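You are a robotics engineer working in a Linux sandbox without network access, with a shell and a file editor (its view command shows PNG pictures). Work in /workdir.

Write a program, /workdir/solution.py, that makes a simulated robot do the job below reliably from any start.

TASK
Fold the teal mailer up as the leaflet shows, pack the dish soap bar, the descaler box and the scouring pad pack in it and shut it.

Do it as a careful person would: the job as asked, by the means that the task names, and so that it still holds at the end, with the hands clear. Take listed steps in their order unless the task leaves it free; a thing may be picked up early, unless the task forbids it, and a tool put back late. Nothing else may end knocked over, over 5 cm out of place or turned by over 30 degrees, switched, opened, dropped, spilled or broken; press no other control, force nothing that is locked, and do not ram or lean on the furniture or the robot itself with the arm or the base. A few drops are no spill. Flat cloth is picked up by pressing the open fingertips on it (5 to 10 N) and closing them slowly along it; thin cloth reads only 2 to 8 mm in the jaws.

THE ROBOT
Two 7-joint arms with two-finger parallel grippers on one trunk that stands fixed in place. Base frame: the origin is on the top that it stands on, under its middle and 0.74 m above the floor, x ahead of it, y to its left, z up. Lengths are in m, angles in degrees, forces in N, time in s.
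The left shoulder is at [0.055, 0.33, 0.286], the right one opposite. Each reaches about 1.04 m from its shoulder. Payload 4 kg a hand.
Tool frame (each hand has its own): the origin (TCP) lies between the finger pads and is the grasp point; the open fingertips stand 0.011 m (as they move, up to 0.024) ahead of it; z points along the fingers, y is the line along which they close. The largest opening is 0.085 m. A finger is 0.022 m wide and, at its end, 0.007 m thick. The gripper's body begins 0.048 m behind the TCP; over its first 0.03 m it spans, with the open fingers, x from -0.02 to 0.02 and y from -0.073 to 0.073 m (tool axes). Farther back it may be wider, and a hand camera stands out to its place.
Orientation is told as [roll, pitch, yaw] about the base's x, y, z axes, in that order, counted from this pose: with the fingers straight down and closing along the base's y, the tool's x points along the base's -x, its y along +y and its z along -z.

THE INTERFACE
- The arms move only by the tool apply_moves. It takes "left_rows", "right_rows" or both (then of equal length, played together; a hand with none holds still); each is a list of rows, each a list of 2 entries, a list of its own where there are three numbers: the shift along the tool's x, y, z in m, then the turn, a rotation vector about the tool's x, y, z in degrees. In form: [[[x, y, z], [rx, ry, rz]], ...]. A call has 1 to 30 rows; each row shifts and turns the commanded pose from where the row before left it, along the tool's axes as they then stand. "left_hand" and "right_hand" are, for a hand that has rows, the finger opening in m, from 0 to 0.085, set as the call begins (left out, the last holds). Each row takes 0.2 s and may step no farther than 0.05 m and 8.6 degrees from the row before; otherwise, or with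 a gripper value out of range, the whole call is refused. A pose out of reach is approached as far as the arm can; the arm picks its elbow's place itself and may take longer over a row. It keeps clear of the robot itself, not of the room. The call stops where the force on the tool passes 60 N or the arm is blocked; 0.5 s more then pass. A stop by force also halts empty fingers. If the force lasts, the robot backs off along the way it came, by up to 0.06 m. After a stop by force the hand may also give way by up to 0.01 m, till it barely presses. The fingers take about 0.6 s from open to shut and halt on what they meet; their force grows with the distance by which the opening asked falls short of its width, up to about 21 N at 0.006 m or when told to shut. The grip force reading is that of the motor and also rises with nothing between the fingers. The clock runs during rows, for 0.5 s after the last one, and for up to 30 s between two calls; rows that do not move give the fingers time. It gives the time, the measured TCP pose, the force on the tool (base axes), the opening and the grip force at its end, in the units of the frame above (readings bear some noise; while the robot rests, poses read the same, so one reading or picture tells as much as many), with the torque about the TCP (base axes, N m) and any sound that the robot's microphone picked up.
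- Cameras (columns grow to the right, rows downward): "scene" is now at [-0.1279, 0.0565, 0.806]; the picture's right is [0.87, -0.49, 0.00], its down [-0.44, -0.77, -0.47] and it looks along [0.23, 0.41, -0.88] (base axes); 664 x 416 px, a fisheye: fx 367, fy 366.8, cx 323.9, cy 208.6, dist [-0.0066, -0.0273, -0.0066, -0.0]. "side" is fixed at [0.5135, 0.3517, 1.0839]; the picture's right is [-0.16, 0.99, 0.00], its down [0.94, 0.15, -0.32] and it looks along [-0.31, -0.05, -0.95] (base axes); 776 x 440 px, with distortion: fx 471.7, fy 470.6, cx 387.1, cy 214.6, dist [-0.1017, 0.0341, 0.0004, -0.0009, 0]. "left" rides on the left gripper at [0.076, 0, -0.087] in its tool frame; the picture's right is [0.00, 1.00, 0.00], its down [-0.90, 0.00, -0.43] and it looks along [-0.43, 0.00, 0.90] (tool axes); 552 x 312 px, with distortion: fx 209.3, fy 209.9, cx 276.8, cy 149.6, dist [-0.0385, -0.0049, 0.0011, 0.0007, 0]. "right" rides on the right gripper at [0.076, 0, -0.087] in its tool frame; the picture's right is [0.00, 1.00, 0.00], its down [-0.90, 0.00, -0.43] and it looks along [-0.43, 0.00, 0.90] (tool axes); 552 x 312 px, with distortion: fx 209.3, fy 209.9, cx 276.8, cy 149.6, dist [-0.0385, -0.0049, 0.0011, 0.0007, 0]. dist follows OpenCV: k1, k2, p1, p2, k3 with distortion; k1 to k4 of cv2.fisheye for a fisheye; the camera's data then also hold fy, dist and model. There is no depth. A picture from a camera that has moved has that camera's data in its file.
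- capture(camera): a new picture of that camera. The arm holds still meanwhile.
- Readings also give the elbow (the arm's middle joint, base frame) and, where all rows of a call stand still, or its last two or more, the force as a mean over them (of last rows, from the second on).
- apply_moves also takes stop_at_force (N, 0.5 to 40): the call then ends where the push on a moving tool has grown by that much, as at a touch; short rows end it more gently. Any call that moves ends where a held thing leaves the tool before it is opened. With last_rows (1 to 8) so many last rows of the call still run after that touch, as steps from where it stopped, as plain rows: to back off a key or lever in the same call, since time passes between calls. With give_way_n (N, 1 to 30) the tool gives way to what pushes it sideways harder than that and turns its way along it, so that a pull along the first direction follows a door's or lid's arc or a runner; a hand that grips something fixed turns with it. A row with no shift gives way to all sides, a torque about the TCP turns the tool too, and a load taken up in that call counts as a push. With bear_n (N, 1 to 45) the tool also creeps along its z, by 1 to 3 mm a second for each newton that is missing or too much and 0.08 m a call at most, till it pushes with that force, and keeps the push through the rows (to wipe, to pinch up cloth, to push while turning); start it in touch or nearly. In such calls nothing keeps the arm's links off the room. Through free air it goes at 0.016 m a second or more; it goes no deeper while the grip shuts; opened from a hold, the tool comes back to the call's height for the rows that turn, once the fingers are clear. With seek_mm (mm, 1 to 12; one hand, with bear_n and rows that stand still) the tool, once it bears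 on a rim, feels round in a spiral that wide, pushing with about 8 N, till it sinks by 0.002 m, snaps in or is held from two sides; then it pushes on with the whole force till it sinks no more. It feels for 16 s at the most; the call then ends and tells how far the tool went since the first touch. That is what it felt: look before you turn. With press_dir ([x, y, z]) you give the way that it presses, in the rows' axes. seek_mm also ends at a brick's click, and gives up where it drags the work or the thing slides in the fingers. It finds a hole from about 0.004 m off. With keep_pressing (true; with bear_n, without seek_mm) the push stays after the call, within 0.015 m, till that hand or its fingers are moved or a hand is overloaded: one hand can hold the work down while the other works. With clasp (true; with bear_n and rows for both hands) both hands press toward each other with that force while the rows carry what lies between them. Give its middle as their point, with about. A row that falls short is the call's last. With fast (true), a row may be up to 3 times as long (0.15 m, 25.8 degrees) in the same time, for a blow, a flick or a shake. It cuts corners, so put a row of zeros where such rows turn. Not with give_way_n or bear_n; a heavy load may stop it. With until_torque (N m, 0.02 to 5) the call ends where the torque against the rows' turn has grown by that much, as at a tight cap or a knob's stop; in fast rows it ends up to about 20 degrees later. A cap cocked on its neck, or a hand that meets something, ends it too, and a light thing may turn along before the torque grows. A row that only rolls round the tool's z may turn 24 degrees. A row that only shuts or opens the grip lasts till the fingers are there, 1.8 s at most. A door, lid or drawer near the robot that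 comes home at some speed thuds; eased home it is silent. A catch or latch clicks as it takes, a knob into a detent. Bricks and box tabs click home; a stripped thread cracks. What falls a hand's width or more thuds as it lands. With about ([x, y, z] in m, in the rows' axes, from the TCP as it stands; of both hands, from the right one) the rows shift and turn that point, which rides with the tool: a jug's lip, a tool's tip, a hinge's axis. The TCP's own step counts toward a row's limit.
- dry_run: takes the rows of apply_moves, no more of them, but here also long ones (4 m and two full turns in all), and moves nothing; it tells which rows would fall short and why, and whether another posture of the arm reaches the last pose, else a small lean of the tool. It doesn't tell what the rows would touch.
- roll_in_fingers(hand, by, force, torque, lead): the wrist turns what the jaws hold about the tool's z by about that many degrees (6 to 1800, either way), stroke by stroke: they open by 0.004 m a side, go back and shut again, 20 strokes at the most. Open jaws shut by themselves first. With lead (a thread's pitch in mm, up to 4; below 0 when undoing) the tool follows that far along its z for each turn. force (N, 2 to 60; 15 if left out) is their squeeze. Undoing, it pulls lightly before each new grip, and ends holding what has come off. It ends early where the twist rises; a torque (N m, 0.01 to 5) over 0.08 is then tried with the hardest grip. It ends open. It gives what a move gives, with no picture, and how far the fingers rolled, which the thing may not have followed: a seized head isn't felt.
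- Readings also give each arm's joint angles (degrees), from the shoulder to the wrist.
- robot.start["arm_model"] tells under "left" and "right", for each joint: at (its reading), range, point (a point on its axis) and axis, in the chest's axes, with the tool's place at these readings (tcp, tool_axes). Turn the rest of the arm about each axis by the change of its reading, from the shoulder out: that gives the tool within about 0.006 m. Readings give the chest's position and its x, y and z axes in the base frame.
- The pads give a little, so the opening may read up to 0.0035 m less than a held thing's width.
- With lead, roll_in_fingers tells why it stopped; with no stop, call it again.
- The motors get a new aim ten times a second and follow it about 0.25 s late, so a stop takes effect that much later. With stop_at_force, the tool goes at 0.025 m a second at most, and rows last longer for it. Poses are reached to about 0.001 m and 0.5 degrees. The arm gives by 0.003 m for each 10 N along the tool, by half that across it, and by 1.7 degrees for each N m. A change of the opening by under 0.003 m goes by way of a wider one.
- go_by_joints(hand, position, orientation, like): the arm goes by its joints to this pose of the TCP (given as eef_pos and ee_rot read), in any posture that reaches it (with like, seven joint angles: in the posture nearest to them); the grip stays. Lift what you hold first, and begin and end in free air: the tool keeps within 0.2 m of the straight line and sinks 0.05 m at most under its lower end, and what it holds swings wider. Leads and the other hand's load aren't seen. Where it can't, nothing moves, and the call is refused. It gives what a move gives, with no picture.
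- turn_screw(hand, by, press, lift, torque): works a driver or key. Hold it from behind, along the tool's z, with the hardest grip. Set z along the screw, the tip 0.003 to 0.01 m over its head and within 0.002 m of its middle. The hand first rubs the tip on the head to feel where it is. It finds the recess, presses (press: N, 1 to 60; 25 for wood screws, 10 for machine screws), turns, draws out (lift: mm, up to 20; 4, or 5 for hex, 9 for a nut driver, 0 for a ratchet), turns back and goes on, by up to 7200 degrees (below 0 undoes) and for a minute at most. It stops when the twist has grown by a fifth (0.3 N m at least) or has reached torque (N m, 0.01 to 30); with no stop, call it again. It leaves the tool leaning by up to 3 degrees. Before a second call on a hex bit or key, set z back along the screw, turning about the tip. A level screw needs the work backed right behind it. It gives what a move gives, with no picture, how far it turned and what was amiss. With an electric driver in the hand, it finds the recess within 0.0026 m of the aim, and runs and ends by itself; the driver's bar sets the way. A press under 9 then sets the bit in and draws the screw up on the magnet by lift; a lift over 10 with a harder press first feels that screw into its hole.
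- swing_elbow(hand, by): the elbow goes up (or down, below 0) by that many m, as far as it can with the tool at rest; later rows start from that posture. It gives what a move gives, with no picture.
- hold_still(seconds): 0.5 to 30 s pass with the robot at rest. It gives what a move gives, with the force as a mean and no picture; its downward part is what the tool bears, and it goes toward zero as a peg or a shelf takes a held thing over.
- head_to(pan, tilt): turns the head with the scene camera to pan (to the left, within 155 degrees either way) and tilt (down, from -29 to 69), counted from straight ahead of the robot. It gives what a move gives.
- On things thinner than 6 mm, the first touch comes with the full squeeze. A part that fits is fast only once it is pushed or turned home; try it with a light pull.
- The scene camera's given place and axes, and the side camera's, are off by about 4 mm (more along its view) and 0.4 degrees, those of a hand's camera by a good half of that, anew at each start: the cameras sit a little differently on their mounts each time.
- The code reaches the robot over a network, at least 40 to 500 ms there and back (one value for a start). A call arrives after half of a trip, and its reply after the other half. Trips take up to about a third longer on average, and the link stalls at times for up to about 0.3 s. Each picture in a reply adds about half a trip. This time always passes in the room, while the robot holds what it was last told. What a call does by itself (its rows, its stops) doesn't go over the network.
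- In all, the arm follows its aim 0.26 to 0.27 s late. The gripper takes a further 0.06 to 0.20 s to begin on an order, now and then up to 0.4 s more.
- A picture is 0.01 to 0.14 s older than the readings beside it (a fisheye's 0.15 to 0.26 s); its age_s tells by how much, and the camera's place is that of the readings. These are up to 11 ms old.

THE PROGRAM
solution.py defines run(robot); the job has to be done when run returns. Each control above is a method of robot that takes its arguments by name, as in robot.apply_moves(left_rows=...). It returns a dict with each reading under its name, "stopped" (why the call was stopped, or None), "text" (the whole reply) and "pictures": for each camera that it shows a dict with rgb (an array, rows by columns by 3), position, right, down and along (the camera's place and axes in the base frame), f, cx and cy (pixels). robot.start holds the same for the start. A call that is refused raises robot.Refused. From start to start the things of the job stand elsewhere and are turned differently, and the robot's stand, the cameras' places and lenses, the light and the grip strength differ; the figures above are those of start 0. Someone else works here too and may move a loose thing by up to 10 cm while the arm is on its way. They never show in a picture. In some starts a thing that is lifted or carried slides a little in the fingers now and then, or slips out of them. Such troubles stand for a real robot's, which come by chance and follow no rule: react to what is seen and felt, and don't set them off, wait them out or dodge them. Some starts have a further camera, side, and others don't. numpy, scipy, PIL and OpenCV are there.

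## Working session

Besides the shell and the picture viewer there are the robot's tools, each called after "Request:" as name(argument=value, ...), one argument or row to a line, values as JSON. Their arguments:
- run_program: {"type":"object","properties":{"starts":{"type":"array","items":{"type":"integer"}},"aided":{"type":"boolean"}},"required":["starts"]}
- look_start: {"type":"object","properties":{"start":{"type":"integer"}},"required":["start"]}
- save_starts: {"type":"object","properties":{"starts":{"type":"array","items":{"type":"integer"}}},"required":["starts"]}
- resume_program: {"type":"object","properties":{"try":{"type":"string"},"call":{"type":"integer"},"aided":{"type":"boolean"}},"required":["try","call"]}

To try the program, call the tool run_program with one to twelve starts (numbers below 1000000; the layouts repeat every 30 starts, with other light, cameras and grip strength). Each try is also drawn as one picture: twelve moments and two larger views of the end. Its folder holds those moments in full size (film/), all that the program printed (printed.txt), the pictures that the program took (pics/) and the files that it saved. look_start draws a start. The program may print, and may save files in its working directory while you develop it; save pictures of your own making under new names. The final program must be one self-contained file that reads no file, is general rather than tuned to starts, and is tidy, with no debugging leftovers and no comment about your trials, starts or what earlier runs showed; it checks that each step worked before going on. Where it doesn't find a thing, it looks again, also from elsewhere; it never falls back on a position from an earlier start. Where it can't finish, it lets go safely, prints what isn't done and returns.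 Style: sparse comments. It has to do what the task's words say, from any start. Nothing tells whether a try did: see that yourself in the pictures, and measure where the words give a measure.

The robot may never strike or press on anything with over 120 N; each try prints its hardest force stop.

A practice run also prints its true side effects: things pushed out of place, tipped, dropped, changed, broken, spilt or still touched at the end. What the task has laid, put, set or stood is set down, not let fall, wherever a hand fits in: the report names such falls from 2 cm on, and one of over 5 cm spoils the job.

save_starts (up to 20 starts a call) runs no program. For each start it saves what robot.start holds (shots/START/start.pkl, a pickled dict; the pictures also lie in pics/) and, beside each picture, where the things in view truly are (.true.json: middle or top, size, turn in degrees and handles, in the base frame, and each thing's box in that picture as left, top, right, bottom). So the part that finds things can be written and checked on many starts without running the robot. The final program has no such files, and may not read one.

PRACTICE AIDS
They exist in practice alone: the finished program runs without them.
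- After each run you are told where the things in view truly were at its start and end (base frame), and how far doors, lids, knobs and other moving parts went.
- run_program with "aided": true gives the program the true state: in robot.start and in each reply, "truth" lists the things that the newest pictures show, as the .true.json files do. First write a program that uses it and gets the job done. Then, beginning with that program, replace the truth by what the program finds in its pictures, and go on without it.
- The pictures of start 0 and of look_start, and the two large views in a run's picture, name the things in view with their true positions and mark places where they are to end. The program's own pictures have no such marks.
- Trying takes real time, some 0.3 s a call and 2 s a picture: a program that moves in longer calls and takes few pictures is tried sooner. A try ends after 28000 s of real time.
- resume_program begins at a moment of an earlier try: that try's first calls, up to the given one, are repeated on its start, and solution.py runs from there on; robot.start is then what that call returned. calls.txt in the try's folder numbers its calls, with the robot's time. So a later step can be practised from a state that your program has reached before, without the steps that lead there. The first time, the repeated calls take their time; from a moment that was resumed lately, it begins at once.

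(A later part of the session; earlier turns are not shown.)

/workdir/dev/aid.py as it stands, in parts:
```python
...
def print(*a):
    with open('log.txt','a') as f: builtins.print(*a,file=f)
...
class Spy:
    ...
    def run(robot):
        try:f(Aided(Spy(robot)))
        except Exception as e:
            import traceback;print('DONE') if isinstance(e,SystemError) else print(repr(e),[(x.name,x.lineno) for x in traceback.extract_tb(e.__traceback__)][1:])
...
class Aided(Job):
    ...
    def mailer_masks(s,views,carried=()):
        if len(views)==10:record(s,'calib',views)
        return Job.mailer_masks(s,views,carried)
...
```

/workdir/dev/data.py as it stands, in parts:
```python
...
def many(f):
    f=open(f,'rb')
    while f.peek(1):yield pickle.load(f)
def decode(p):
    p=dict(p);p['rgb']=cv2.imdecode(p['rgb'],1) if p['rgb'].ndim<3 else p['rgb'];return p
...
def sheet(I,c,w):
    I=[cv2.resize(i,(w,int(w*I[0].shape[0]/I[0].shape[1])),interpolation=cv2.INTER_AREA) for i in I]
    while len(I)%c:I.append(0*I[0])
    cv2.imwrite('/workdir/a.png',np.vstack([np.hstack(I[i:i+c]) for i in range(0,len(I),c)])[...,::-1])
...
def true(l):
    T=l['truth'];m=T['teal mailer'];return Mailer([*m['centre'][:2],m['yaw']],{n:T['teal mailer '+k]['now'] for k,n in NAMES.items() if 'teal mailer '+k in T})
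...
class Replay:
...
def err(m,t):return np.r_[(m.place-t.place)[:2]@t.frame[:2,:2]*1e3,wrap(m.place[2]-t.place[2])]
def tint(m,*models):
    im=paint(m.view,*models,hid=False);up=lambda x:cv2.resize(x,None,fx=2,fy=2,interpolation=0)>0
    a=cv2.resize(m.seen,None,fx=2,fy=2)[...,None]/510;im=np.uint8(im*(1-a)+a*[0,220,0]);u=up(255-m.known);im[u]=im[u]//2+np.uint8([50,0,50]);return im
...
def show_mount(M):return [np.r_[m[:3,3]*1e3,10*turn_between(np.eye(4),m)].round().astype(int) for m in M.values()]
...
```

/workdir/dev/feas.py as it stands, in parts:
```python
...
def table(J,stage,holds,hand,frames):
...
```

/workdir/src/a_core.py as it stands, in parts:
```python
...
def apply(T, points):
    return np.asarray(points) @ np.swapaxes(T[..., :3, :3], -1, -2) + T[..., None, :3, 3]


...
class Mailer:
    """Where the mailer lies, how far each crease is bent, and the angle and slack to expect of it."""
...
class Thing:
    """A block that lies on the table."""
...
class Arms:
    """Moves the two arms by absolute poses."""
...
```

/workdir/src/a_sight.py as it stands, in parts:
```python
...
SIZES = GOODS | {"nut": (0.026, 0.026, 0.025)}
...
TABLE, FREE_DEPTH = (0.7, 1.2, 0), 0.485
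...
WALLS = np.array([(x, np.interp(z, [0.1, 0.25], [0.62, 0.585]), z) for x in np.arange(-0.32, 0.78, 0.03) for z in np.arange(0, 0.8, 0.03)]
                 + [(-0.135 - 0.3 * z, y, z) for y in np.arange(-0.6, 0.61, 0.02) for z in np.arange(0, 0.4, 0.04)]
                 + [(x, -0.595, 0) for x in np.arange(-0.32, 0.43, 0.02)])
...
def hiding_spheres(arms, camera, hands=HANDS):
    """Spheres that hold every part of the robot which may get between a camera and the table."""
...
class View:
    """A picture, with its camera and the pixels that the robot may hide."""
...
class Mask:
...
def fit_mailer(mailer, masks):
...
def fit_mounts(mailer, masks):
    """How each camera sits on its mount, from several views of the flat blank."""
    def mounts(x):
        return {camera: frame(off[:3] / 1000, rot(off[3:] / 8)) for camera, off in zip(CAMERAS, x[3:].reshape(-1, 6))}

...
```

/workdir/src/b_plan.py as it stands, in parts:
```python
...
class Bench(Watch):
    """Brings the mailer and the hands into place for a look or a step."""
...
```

Request:
run_program(
  starts=[90,106,119,99],
  aided=true,
)

```text
start 90: the program ran to its end; ended at 100 s after 58 calls; force stops 0; side effects: none; picture: runs/070_start90/film.png
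truly, at the start (base frame, m): teal mailer middle [0.239, 0.064, 0.002], turned 125.0 degrees; dish soap bar middle [0.245, 0.519, 0.009], turned 129.0 degrees; teal mailer inside top [0.236, 0.062, 0.003], turned 125.0 degrees; descaler box middle [0.227, 0.669, 0.008], turned -24.0 degrees; scouring pad pack middle [0.09, 0.58, 0.008], turned -140.0 degrees; teal mailer left front ear middle [0.375, 0.02, 0.002], turned to -0.0 degrees (shut 90.0, open 0.0); teal mailer front wall middle [0.312, 0.114, 0.002], turned to -0.0 degrees (shut 90.0, open 0.0); teal mailer left outer wall middle [0.313, -0.043, 0.002], turned to -0.0 degrees (shut 90.0, open 0.0); teal mailer left wall top middle [0.335, -0.076, 0.002], turned to 0.0 degrees (shut 90.0, open 0.0); teal mailer left inner wall middle [0.358, -0.108, 0.002], turned to 0.0 degrees (shut 90.0, open 0.0); teal mailer left back ear middle [0.231, -0.079, 0.002], turned to 0.0 degrees (shut 90.0, open 0.0); teal mailer right front ear middle [0.247, 0.207, 0.002], turned to -0.0 degrees (shut 90.0, open 0.0); teal mailer back wall middle [0.166, 0.013, 0.002], turned to -0.0 degrees (shut 90.0, open 0.0); teal mailer right outer wall middle [0.165, 0.171, 0.002], turned to -0.0 degrees (shut 90.0, open 0.0); teal mailer right wall top middle [0.143, 0.204, 0.002], turned to 0.0 degrees (shut 90.0, open 0.0); teal mailer right back ear middle [0.103, 0.107, 0.002], turned to 0.0 degrees (shut 90.0, open 0.0)
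truly, at the end (base frame, m): teal mailer middle [0.239, 0.064, 0.002], turned 125.0 degrees; dish soap bar middle [0.245, 0.519, 0.009], turned 129.0 degrees; teal mailer inside top [0.236, 0.062, 0.003], turned 125.0 degrees; descaler box middle [0.227, 0.669, 0.008], turned -24.0 degrees; scouring pad pack middle [0.09, 0.58, 0.008], turned -140.0 degrees; teal mailer back wall middle [0.166, 0.013, 0.002], turned to -0.0 degrees (shut 90.0, open 0.0); teal mailer left back ear middle [0.231, -0.079, 0.002], turned to 0.0 degrees (shut 90.0, open 0.0); teal mailer lid middle [0.094, -0.036, 0.002], turned to -0.0 degrees (shut 90.0, open 0.0); teal mailer left lid wing middle [0.156, -0.126, 0.002], turned to 0.0 degrees (shut 90.0, open 0.0); teal mailer left outer wall middle [0.313, -0.043, 0.002], turned to -0.0 degrees (shut 90.0, open 0.0); teal mailer left wall top middle [0.335, -0.076, 0.002], turned to 0.0 degrees (shut 90.0, open 0.0); teal mailer right back ear middle [0.103, 0.107, 0.002], turned to 0.0 degrees (shut 90.0, open 0.0); teal mailer tuck flap middle [0.025, -0.084, 0.002], turned to -0.0 degrees (shut 90.0, open 0.0); teal mailer left inner wall middle [0.358, -0.108, 0.002], turned to 0.0 degrees (shut 90.0, open 0.0); teal mailer right lid wing middle [0.032, 0.054, 0.002], turned to 0.0 degrees (shut 90.0, open 0.0); teal mailer front wall middle [0.312, 0.114, 0.002], turned to -0.0 degrees (shut 90.0, open 0.0)
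truly, parts that move: teal mailer left front ear turns from 90 (shut) to 0 (open) degrees: -0 at the start, -0 to -0 on the way, -0 at the end; teal mailer front wall turns from 90 (shut) to 0 (open) degrees: -0 at the start, -0 to -0 on the way, -0 at the end; teal mailer left outer wall turns from 90 (shut) to 0 (open) degrees: -0 at the start, -0 to -0 on the way, -0 at the end; teal mailer left wall top turns from 90 (shut) to 0 (open) degrees: 0 at the start, 0 to 0 on the way, 0 at the end; teal mailer left inner wall turns from 90 (shut) to 0 (open) degrees: 0 at the start, 0 to 0 on the way, 0 at the end; teal mailer left back ear turns from 90 (shut) to 0 (open) degrees: 0 at the start, 0 to 0 on the way, 0 at the end; teal mailer right front ear turns from 90 (shut) to 0 (open) degrees: -0 at the start, -0 to -0 on the way, -0 at the end; teal mailer back wall turns from 90 (shut) to 0 (open) degrees: -0 at the start, -0 to -0 on the way, -0 at the end

start 106: the program ran to its end; ended at 97 s after 62 calls; force stops 0; side effects: none; picture: runs/070_start106/film.png
truly, at the start (base frame, m): teal mailer middle [0.106, -0.12, 0.002], turned 50.0 degrees; dish soap bar middle [0.097, 0.098, 0.01], turned -8.0 degrees; teal mailer inside top [0.103, -0.117, 0.003], turned 50.0 degrees; descaler box middle [0.47, 0.266, 0.008], turned -131.0 degrees; scouring pad pack middle [0.292, 0.259, 0.008], turned 127.0 degrees; union nut middle [0.375, 0.007, 0.013], turned 47.0 degrees; teal mailer right front ear middle [0.246, -0.089, 0.002], turned to -0.0 degrees (shut 90.0, open 0.0); teal mailer right inner wall middle [0.241, 0.04, 0.002], turned to 0.0 degrees (shut 90.0, open 0.0); teal mailer right wall top middle [0.215, 0.01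, 0.002], turned to 0.0 degrees (shut 90.0, open 0.0); teal mailer right outer wall middle [0.19, -0.02, 0.002], turned to -0.0 degrees (shut 90.0, open 0.0); teal mailer front wall middle [0.174, -0.177, 0.002], turned to -0.0 degrees (shut 90.0, open 0.0); teal mailer right back ear middle [0.112, 0.023, 0.002], turned to 0.0 degrees (shut 90.0, open 0.0)
truly, at the end (base frame, m): teal mailer middle [0.106, -0.12, 0.002], turned 50.0 degrees; dish soap bar middle [0.097, 0.098, 0.01], turned -8.0 degrees; teal mailer inside top [0.103, -0.117, 0.003], turned 50.0 degrees; descaler box middle [0.47, 0.266, 0.008], turned -131.0 degrees; scouring pad pack middle [0.292, 0.259, 0.008], turned 127.0 degrees; teal mailer right inner wall middle [0.241, 0.04, 0.002], turned to 0.0 degrees (shut 90.0, open 0.0); teal mailer right wall top middle [0.215, 0.01, 0.002], turned to 0.0 degrees (shut 90.0, open 0.0); teal mailer right outer wall middle [0.19, -0.02, 0.002], turned to -0.0 degrees (shut 90.0, open 0.0); union nut middle [0.375, 0.007, 0.013], turned 47.0 degrees; teal mailer right back ear middle [0.112, 0.023, 0.002], turned to 0.0 degrees (shut 90.0, open 0.0); teal mailer front wall middle [0.174, -0.177, 0.002], turned to -0.0 degrees (shut 90.0, open 0.0); teal mailer right front ear middle [0.246, -0.089, 0.002], turned to -0.0 degrees (shut 90.0, open 0.0); teal mailer left front ear middle [0.101, -0.263, 0.002], turned to -0.0 degrees (shut 90.0, open 0.0); teal mailer right lid wing middle [0.042, 0.076, 0.002], turned to -0.0 degrees (shut 90.0, open 0.0); teal mailer left outer wall middle [0.023, -0.22, 0.002], turned to -0.0 degrees (shut 90.0, open 0.0); teal mailer back wall middle [0.038, -0.063, 0.002], turned to -0.0 degrees (shut 90.0, open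 0.0)
truly, parts that move: teal mailer right front ear turns from 90 (shut) to 0 (open) degrees: -0 at the start, -0 to -0 on the way, -0 at the end; teal mailer right inner wall turns from 90 (shut) to 0 (open) degrees: 0 at the start, 0 to 0 on the way, 0 at the end; teal mailer right wall top turns from 90 (shut) to 0 (open) degrees: 0 at the start, 0 to 0 on the way, 0 at the end; teal mailer right outer wall turns from 90 (shut) to 0 (open) degrees: -0 at the start, -0 to -0 on the way, -0 at the end; teal mailer front wall turns from 90 (shut) to 0 (open) degrees: -0 at the start, -0 to -0 on the way, -0 at the end; teal mailer right back ear turns from 90 (shut) to 0 (open) degrees: 0 at the start, 0 to 0 on the way, 0 at the end; teal mailer back wall turns from 90 (shut) to 0 (open) degrees: -0 at the start, -0 to -0 on the way, -0 at the end; teal mailer right lid wing turns from 90 (shut) to 0 (open) degrees: -0 at the start, -0 to -0 on the way, -0 at the end

start 119: the program ran to its end; ended at 94 s after 61 calls; force stops 0; side effects: none; picture: runs/070_start119/film.png
truly, at the start (base frame, m): teal mailer middle [0.244, -0.182, 0.002], turned 80.0 degrees; dish soap bar middle [0.152, 0.531, 0.009], turned -152.0 degrees; teal mailer inside top [0.24, -0.182, 0.003], turned 80.0 degrees; descaler box middle [0.275, 0.366, 0.008], turned 33.0 degrees; scouring pad pack middle [0.04, 0.232, 0.008], turned 11.0 degrees; teal mailer right inner wall middle [0.28, 0.023, 0.002], turned to 0.0 degrees (shut 90.0, open 0.0); teal mailer right front ear middle [0.35, -0.086, 0.002], turned to -0.0 degrees (shut 90.0, open 0.0); teal mailer right wall top middle [0.273, -0.015, 0.002], turned to 0.0 degrees (shut 90.0, open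 0.0); teal mailer right outer wall middle [0.266, -0.054, 0.002], turned to -0.0 degrees (shut 90.0, open 0.0); union nut middle [0.31, 0.22, 0.013], turned 92.0 degrees; teal mailer right back ear middle [0.177, -0.056, 0.002], turned to 0.0 degrees (shut 90.0, open 0.0); teal mailer front wall middle [0.332, -0.198, 0.002], turned to -0.0 degrees (shut 90.0, open 0.0); teal mailer back wall middle [0.156, -0.167, 0.002], turned to -0.0 degrees (shut 90.0, open 0.0); teal mailer right lid wing middle [0.09, -0.045, 0.002], turned to 0.0 degrees (shut 90.0, open 0.0); teal mailer left front ear middle [0.311, -0.309, 0.002], turned to -0.0 degrees (shut 90.0, open 0.0)
truly, at the end (base frame, m): teal mailer middle [0.244, -0.182, 0.002], turned 80.0 degrees; dish soap bar middle [0.152, 0.531, 0.009], turned -152.0 degrees; teal mailer inside top [0.24, -0.182, 0.003], turned 80.0 degrees; descaler box middle [0.275, 0.366, 0.008], turned 33.0 degrees; scouring pad pack middle [0.04, 0.232, 0.008], turned 11.0 degrees; teal mailer right front ear middle [0.35, -0.086, 0.002], turned to -0.0 degrees (shut 90.0, open 0.0); teal mailer right wall top middle [0.273, -0.015, 0.002], turned to 0.0 degrees (shut 90.0, open 0.0); teal mailer right inner wall middle [0.28, 0.023, 0.002], turned to 0.0 degrees (shut 90.0, open 0.0); teal mailer right outer wall middle [0.266, -0.054, 0.002], turned to -0.0 degrees (shut 90.0, open 0.0); teal mailer front wall middle [0.332, -0.198, 0.002], turned to -0.0 degrees (shut 90.0, open 0.0); teal mailer right back ear middle [0.177, -0.056, 0.002], turned to 0.0 degrees (shut 90.0, open 0.0); union nut middle [0.31, 0.22, 0.013], turned 92.0 degrees; teal mailer back wall middle [0.156, -0.167, 0.002], turned to -0.0 degrees (shut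 90.0, open 0.0); teal mailer right lid wing middle [0.09, -0.045, 0.002], turned to 0.0 degrees (shut 90.0, open 0.0); teal mailer left front ear middle [0.311, -0.309, 0.002], turned to -0.0 degrees (shut 90.0, open 0.0); teal mailer left outer wall middle [0.222, -0.311, 0.002], turned to -0.0 degrees (shut 90.0, open 0.0)
truly, parts that move: teal mailer right inner wall turns from 90 (shut) to 0 (open) degrees: 0 at the start, 0 to 0 on the way, 0 at the end; teal mailer right front ear turns from 90 (shut) to 0 (open) degrees: -0 at the start, -0 to -0 on the way, -0 at the end; teal mailer right wall top turns from 90 (shut) to 0 (open) degrees: 0 at the start, 0 to 0 on the way, 0 at the end; teal mailer right outer wall turns from 90 (shut) to 0 (open) degrees: -0 at the start, -0 to -0 on the way, -0 at the end; teal mailer right back ear turns from 90 (shut) to 0 (open) degrees: 0 at the start, 0 to 0 on the way, 0 at the end; teal mailer front wall turns from 90 (shut) to 0 (open) degrees: -0 at the start, -0 to -0 on the way, -0 at the end; teal mailer back wall turns from 90 (shut) to 0 (open) degrees: -0 at the start, -0 to -0 on the way, -0 at the end; teal mailer right lid wing turns from 90 (shut) to 0 (open) degrees: 0 at the start, 0 to 0 on the way, 0 at the end

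start 99: the program ran to its end; ended at 116 s after 68 calls; force stops 0; side effects: none; picture: runs/070_start99/film.png
truly, at the start (base frame, m): teal mailer middle [0.146, -0.139, 0.002], turned 16.0 degrees; dish soap bar middle [0.303, 0.407, 0.009], turned -90.0 degrees; teal mailer inside top [0.145, -0.135, 0.003], turned 16.0 degrees; descaler box middle [0.695, 0.262, 0.008], turned 111.0 degrees; scouring pad pack middle [0.388, 0.316, 0.008], turned -56.0 degrees; teal mailer right front ear middle [0.279, -0.193, 0.002], turned to -0.0 degrees (shut 90.0, open 0.0); teal mailer right inner wall middle [0.348, -0.082, 0.002], turned to 0.0 degrees (shut 90.0, open 0.0); union nut middle [0.516, 0.078, 0.013], turned 47.0 degrees; teal mailer right wall top middle [0.31, -0.093, 0.002], turned to 0.0 degrees (shut 90.0, open 0.0); teal mailer right outer wall middle [0.271, -0.104, 0.002], turned to -0.0 degrees (shut 90.0, open 0.0); teal mailer front wall middle [0.171, -0.225, 0.002], turned to -0.0 degrees (shut 90.0, open 0.0)
truly, at the end (base frame, m): teal mailer middle [0.146, -0.139, 0.002], turned 16.0 degrees; dish soap bar middle [0.303, 0.407, 0.009], turned -90.0 degrees; teal mailer inside top [0.145, -0.135, 0.003], turned 16.0 degrees; descaler box middle [0.695, 0.262, 0.008], turned 111.0 degrees; scouring pad pack middle [0.388, 0.316, 0.008], turned -56.0 degrees; teal mailer right inner wall middle [0.348, -0.082, 0.002], turned to 0.0 degrees (shut 90.0, open 0.0); teal mailer right back ear middle [0.231, -0.024, 0.002], turned to 0.0 degrees (shut 90.0, open 0.0); teal mailer right wall top middle [0.31, -0.093, 0.002], turned to 0.0 degrees (shut 90.0, open 0.0); teal mailer right outer wall middle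 [0.271, -0.104, 0.002], turned to -0.0 degrees (shut 90.0, open 0.0); teal mailer right front ear middle [0.279, -0.193, 0.002], turned to -0.0 degrees (shut 90.0, open 0.0); teal mailer right lid wing middle [0.203, 0.059, 0.002], turned to 0.0 degrees (shut 90.0, open 0.0); teal mailer front wall middle [0.171, -0.225, 0.002], turned to -0.0 degrees (shut 90.0, open 0.0); union nut middle [0.516, 0.078, 0.013], turned 47.0 degrees; teal mailer back wall middle [0.122, -0.053, 0.002], turned to -0.0 degrees (shut 90.0, open 0.0); teal mailer lid middle [0.098, 0.031, 0.002], turned to -0.0 degrees (shut 90.0, open 0.0); teal mailer left front ear middle [0.061, -0.254, 0.002], turned to -0.0 degrees (shut 90.0, open 0.0)
truly, parts that move: teal mailer right front ear turns from 90 (shut) to 0 (open) degrees: -0 at the start, -0 to -0 on the way, -0 at the end; teal mailer right inner wall turns from 90 (shut) to 0 (open) degrees: 0 at the start, 0 to 0 on the way, 0 at the end; teal mailer right wall top turns from 90 (shut) to 0 (open) degrees: 0 at the start, 0 to 0 on the way, 0 at the end; teal mailer right outer wall turns from 90 (shut) to 0 (open) degrees: -0 at the start, -0 to -0 on the way, -0 at the end; teal mailer front wall turns from 90 (shut) to 0 (open) degrees: -0 at the start, -0 to -0 on the way, -0 at the end; teal mailer right back ear turns from 90 (shut) to 0 (open) degrees: 0 at the start, 0 to 0 on the way, 0 at the end; teal mailer right lid wing turns from 90 (shut) to 0 (open) degrees: 0 at the start, 0 to 0 on the way, 0 at the end; teal mailer back wall turns from 90 (shut) to 0 (open) degrees: -0 at the start, -0 to -0 on the way, -0 at the end
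```

```bash
cd /workdir && for d in runs/070_*; do echo $d; sed -E 's/ #[0-9]+ t.*//' $d/log.txt | tr '\n' '|'; echo; done
cat >> dev/data.py <<'E'
def looks(run,tag=None):return [l for l in many(glob.glob('/workdir/runs/%s/looks.pkl'%run)[0]) if tag in(None,l['tag'])]
def watch(l):
    W=Bench(Replay(l['views'][0]));W.mailer=Mailer(*l['mailer']);W.table=Thing(l['table'],TABLE);W.walls=apply(W.table.frame,WALLS);W.things={k:Thing(p,SIZES[k]) for k,p in l['things'].items()}
    for k in('mounts','packed','holder','hold','worker','wanted'):setattr(W,k,l[k])
    return W,[View(v['camera'],decode(v['picture']),W.mounts[v['camera']],hiding_spheres(Arms(Replay(v)),v['camera'])) for v in l['views']]
E
cat > /tmp/v.py <<'E'
import sys,time;sys.path.insert(0,'/workdir/dev')
from data import *
S=[]
for r in (106,119):
    l=looks('070_start%d'%r,'calib')[0];W,V=watch(l);ms=W.mailer_masks(V);M=fit_mounts(W.mailer,ms);m=fit_mailer(W.mailer,ms)[1];print(err(m,true(l)).round(1),*show_mount(M),[err(fit_mailer(m,[k])[1],m).round(1).tolist() for k in ms])
    S+=[cv2.resize(tint(k,m),(552,312),interpolation=3) for k in ms]
sheet(S,5,380)
E
python3 /tmp/v.py
```

```text
runs/070_start106
table [-0.1  4.7  0.2]|table [0.5 4.8 0.1]|  see slr 0.04 e4,0,0|found dis 96 103 164 e5|found des 469 270 49 e4|found sco 295 263 129 e5|found nut 376 13 147 e6|  see s 0.02 e8,-2,0|  see s 0.02 e8,-2,0|table [ 0.  -3.9  0.4]|  see slr 0.02 e1,-1,0|DONE 94.0|
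runs/070_start119
table [ 2.9  0.  -1. ]|table [ 3.1  4.7 -1. ]|  see slr 0.04 e-2,-1,0|lost dish soap bar|found des 276 366 32 e1|found sco 46 230 11 e6|found nut 312 221 97 e2|  see slslr 0.04 e-2,-2,0|found dis 142 537 28 e11|  see s 0.02 e-0,-6,-0|  see s 0.02 e-1,-7,-0|table [-1.9  7.5 -1.3]|  see slr 0.02 e1,-1,0|DONE 91.0|
runs/070_start90
table [0.03040291 0.19247677 0.08006244]|table [-4.1  6.7  0.1]|  see slr 0.04 e2,-3,-0|found dis 242 528 128 e9|found des 227 673 156 e4|found sco 89 586 45 e6|found nut 310 426 85 e6|  see s 0.02 e8,-6,-0|  see s 0.02 e8,-6,-0|table [-1.1 -5.5  0. ]|  see slr 0.02 e-0,-1,-0|DONE 96.7|
runs/070_start99
table [ 2.8  0.6 -0.1]|table [ 3.   0.5 -0.1]|  see sr 0.02 e4,-1,-0|found dis 307 418 89 e12|found des 708 269 109 e15|found sco 391 320 120 e5|found nut 521 83 139 e7|  see s 0.02 e5,-0,-0|  see s 0.02 e5,-0,-0|table [ 1.7 -6.7  0.1]|  see slr 0.02 e2,-0,0|DONE 111.5|
[ 0.7 -0.9  0.3] [ 2  5 -5  0  2  0] [ 1  1 -1  2  2  1] [-1  1  2 -2  2  0] [[0.2, 0.1, -0.0], [-1.2, 0.2, 0.0], [-1.0, 0.7, -0.3], [-0.7, 0.0, -0.0], [1.6, 0.5, -0.2], [0.2, 0.6, -0.1], [-0.8, -0.1, 0.0], [1.5, 0.8, -0.5], [0.5, 0.2, -0.1], [0.1, 0.1, 0.0]]
[ 0.1 -1.   0.2] [-3  7 -7  1  0 -2] [ 2 -4  3  0 -2  5] [ 1  3 -4  1  0  1] [[0.0, -0.0, -0.0], [0.1, -1.7, 0.4], [0.4, 1.3, -0.2], [-0.5, -0.5, 0.0], [1.1, -0.3, 0.0], [0.5, 0.1, 0.1], [-0.9, 0.8, 0.2], [-0.2, 0.3, 0.1], [1.1, -0.7, 0.1], [-0.0, -0.1, -0.0]]
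```

View /workdir/a.png

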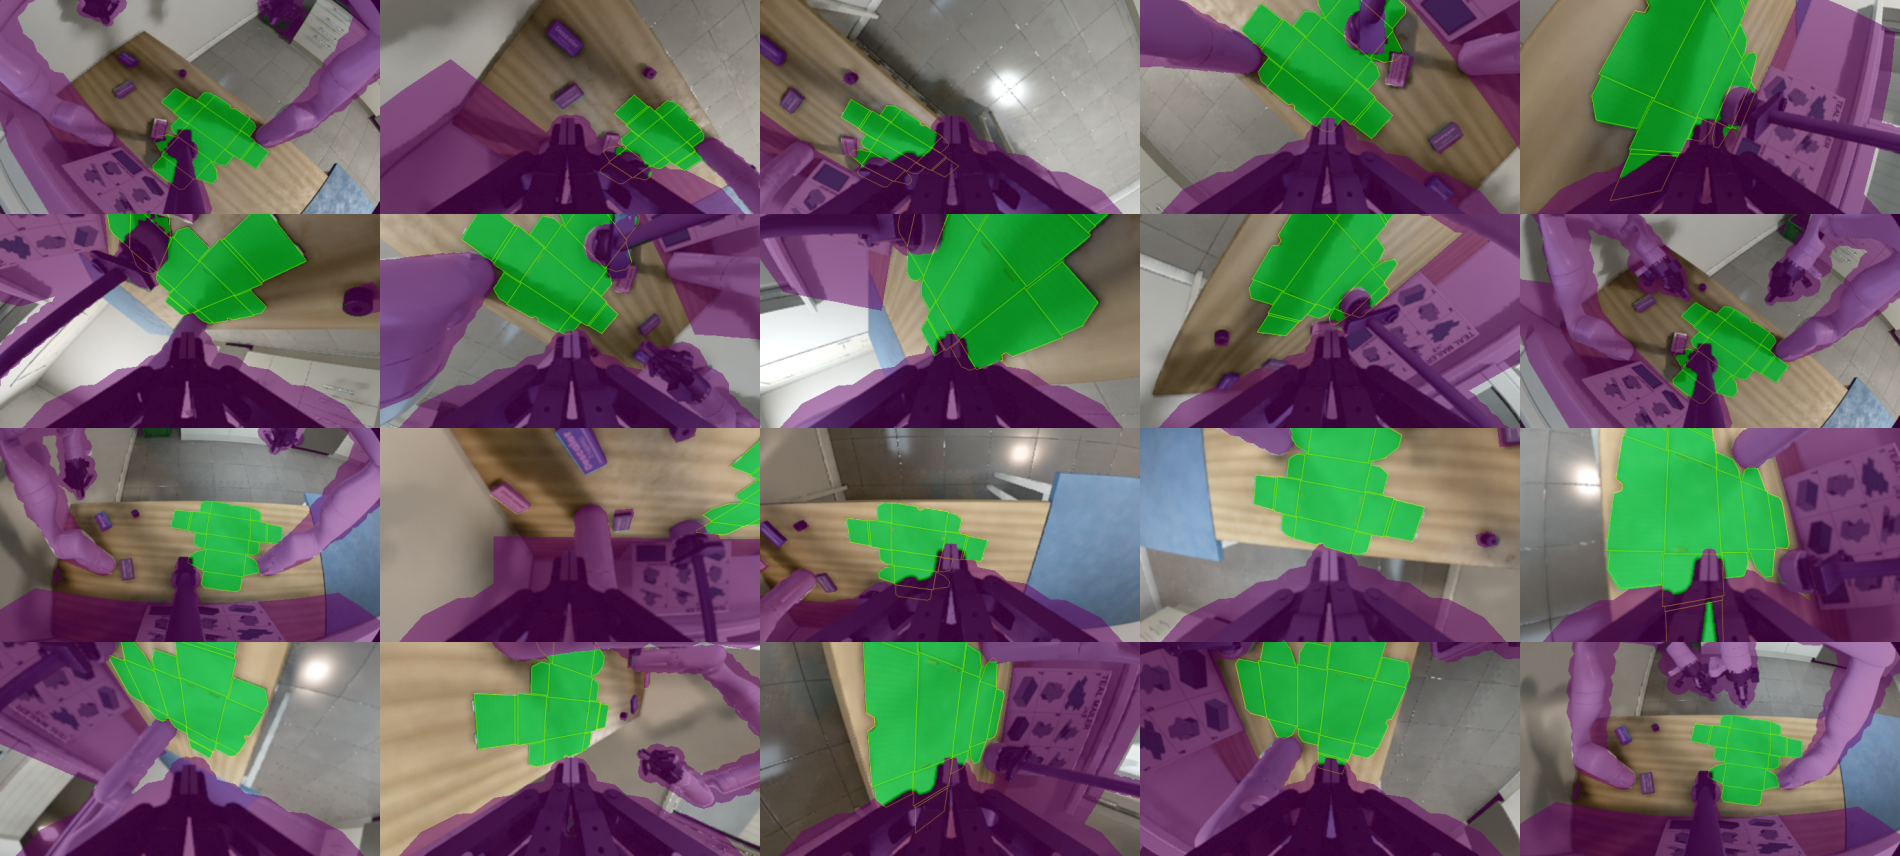

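```bash
cd /workdir && dev/mk e30; export OMP_NUM_THREADS=1 OPENBLAS_NUM_THREADS=1; dev/fk "2,16" "10,23" | cut -c1-420
```

```text
2 |rafr d d L29 |raba c R18 <101> <113> |foea c R24 |rosi c c R27 |losi c R51 |foea c L24 |rosi c L27 |losi c L26 |crtu L107 |fowi R34 |fowi L31 |padi R17 |pade R21 |pasc L14 |shli c R30 <DONE 0.0>
16 |clbl <aside di 45 13 270> |rafr d d d R31 |raba c R18 <236> <164> |foea c R24 |rosi c R41 |losi c L28 |foea c R24 |rosi c c R24 |losi R24 |crtu L58 |fowi c R31 |fowi c L34 |padi L82 |pade L84 |pasc R82 |shli R23 <DONE 0.0>
106.0 s
10 |rafr d d R23 |raba c R18 <153> <130> |foea c R24 |rosi c R41 |losi c L33 |foea c R24 |rosi c R30 |losi c R27 |crtu c R98 |fowi c L34 |fowi c R57 |padi L82 |pade L99 |pasc L110 |shli c R36 <DONE 0.0>
23 |rafr d R28 |raba c R18 <89> <117> |foea c R24 |rosi c L31 |losi L87 |foea R24 |rosi R41 |losi c R31 |crtu c R81 |fowi c L45 |fowi R35 |padi R82 |pade R40 |pasc c L37 |shli c R25 <DONE 0.0>
88.3 s
```

```bash
cd /workdir; ls; wc -l src/*.py dev/aid.py solution.py; cat dev/e30.py
```

```text
a.png
dev
pics
runs
shots
solution.py
src
src_v1
start0
v
   494 src/a_core.py
   309 src/a_sight.py
   404 src/b_plan.py
   506 src/c_steps.py
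   128 dev/aid.py
  1845 solution.py
  3686 total
@guard
def run(J):
    if J.manages(J.work):print('DONE',J.arms.reading['time_s'])
    else:J.free_hands();print('NOT DONE')
```

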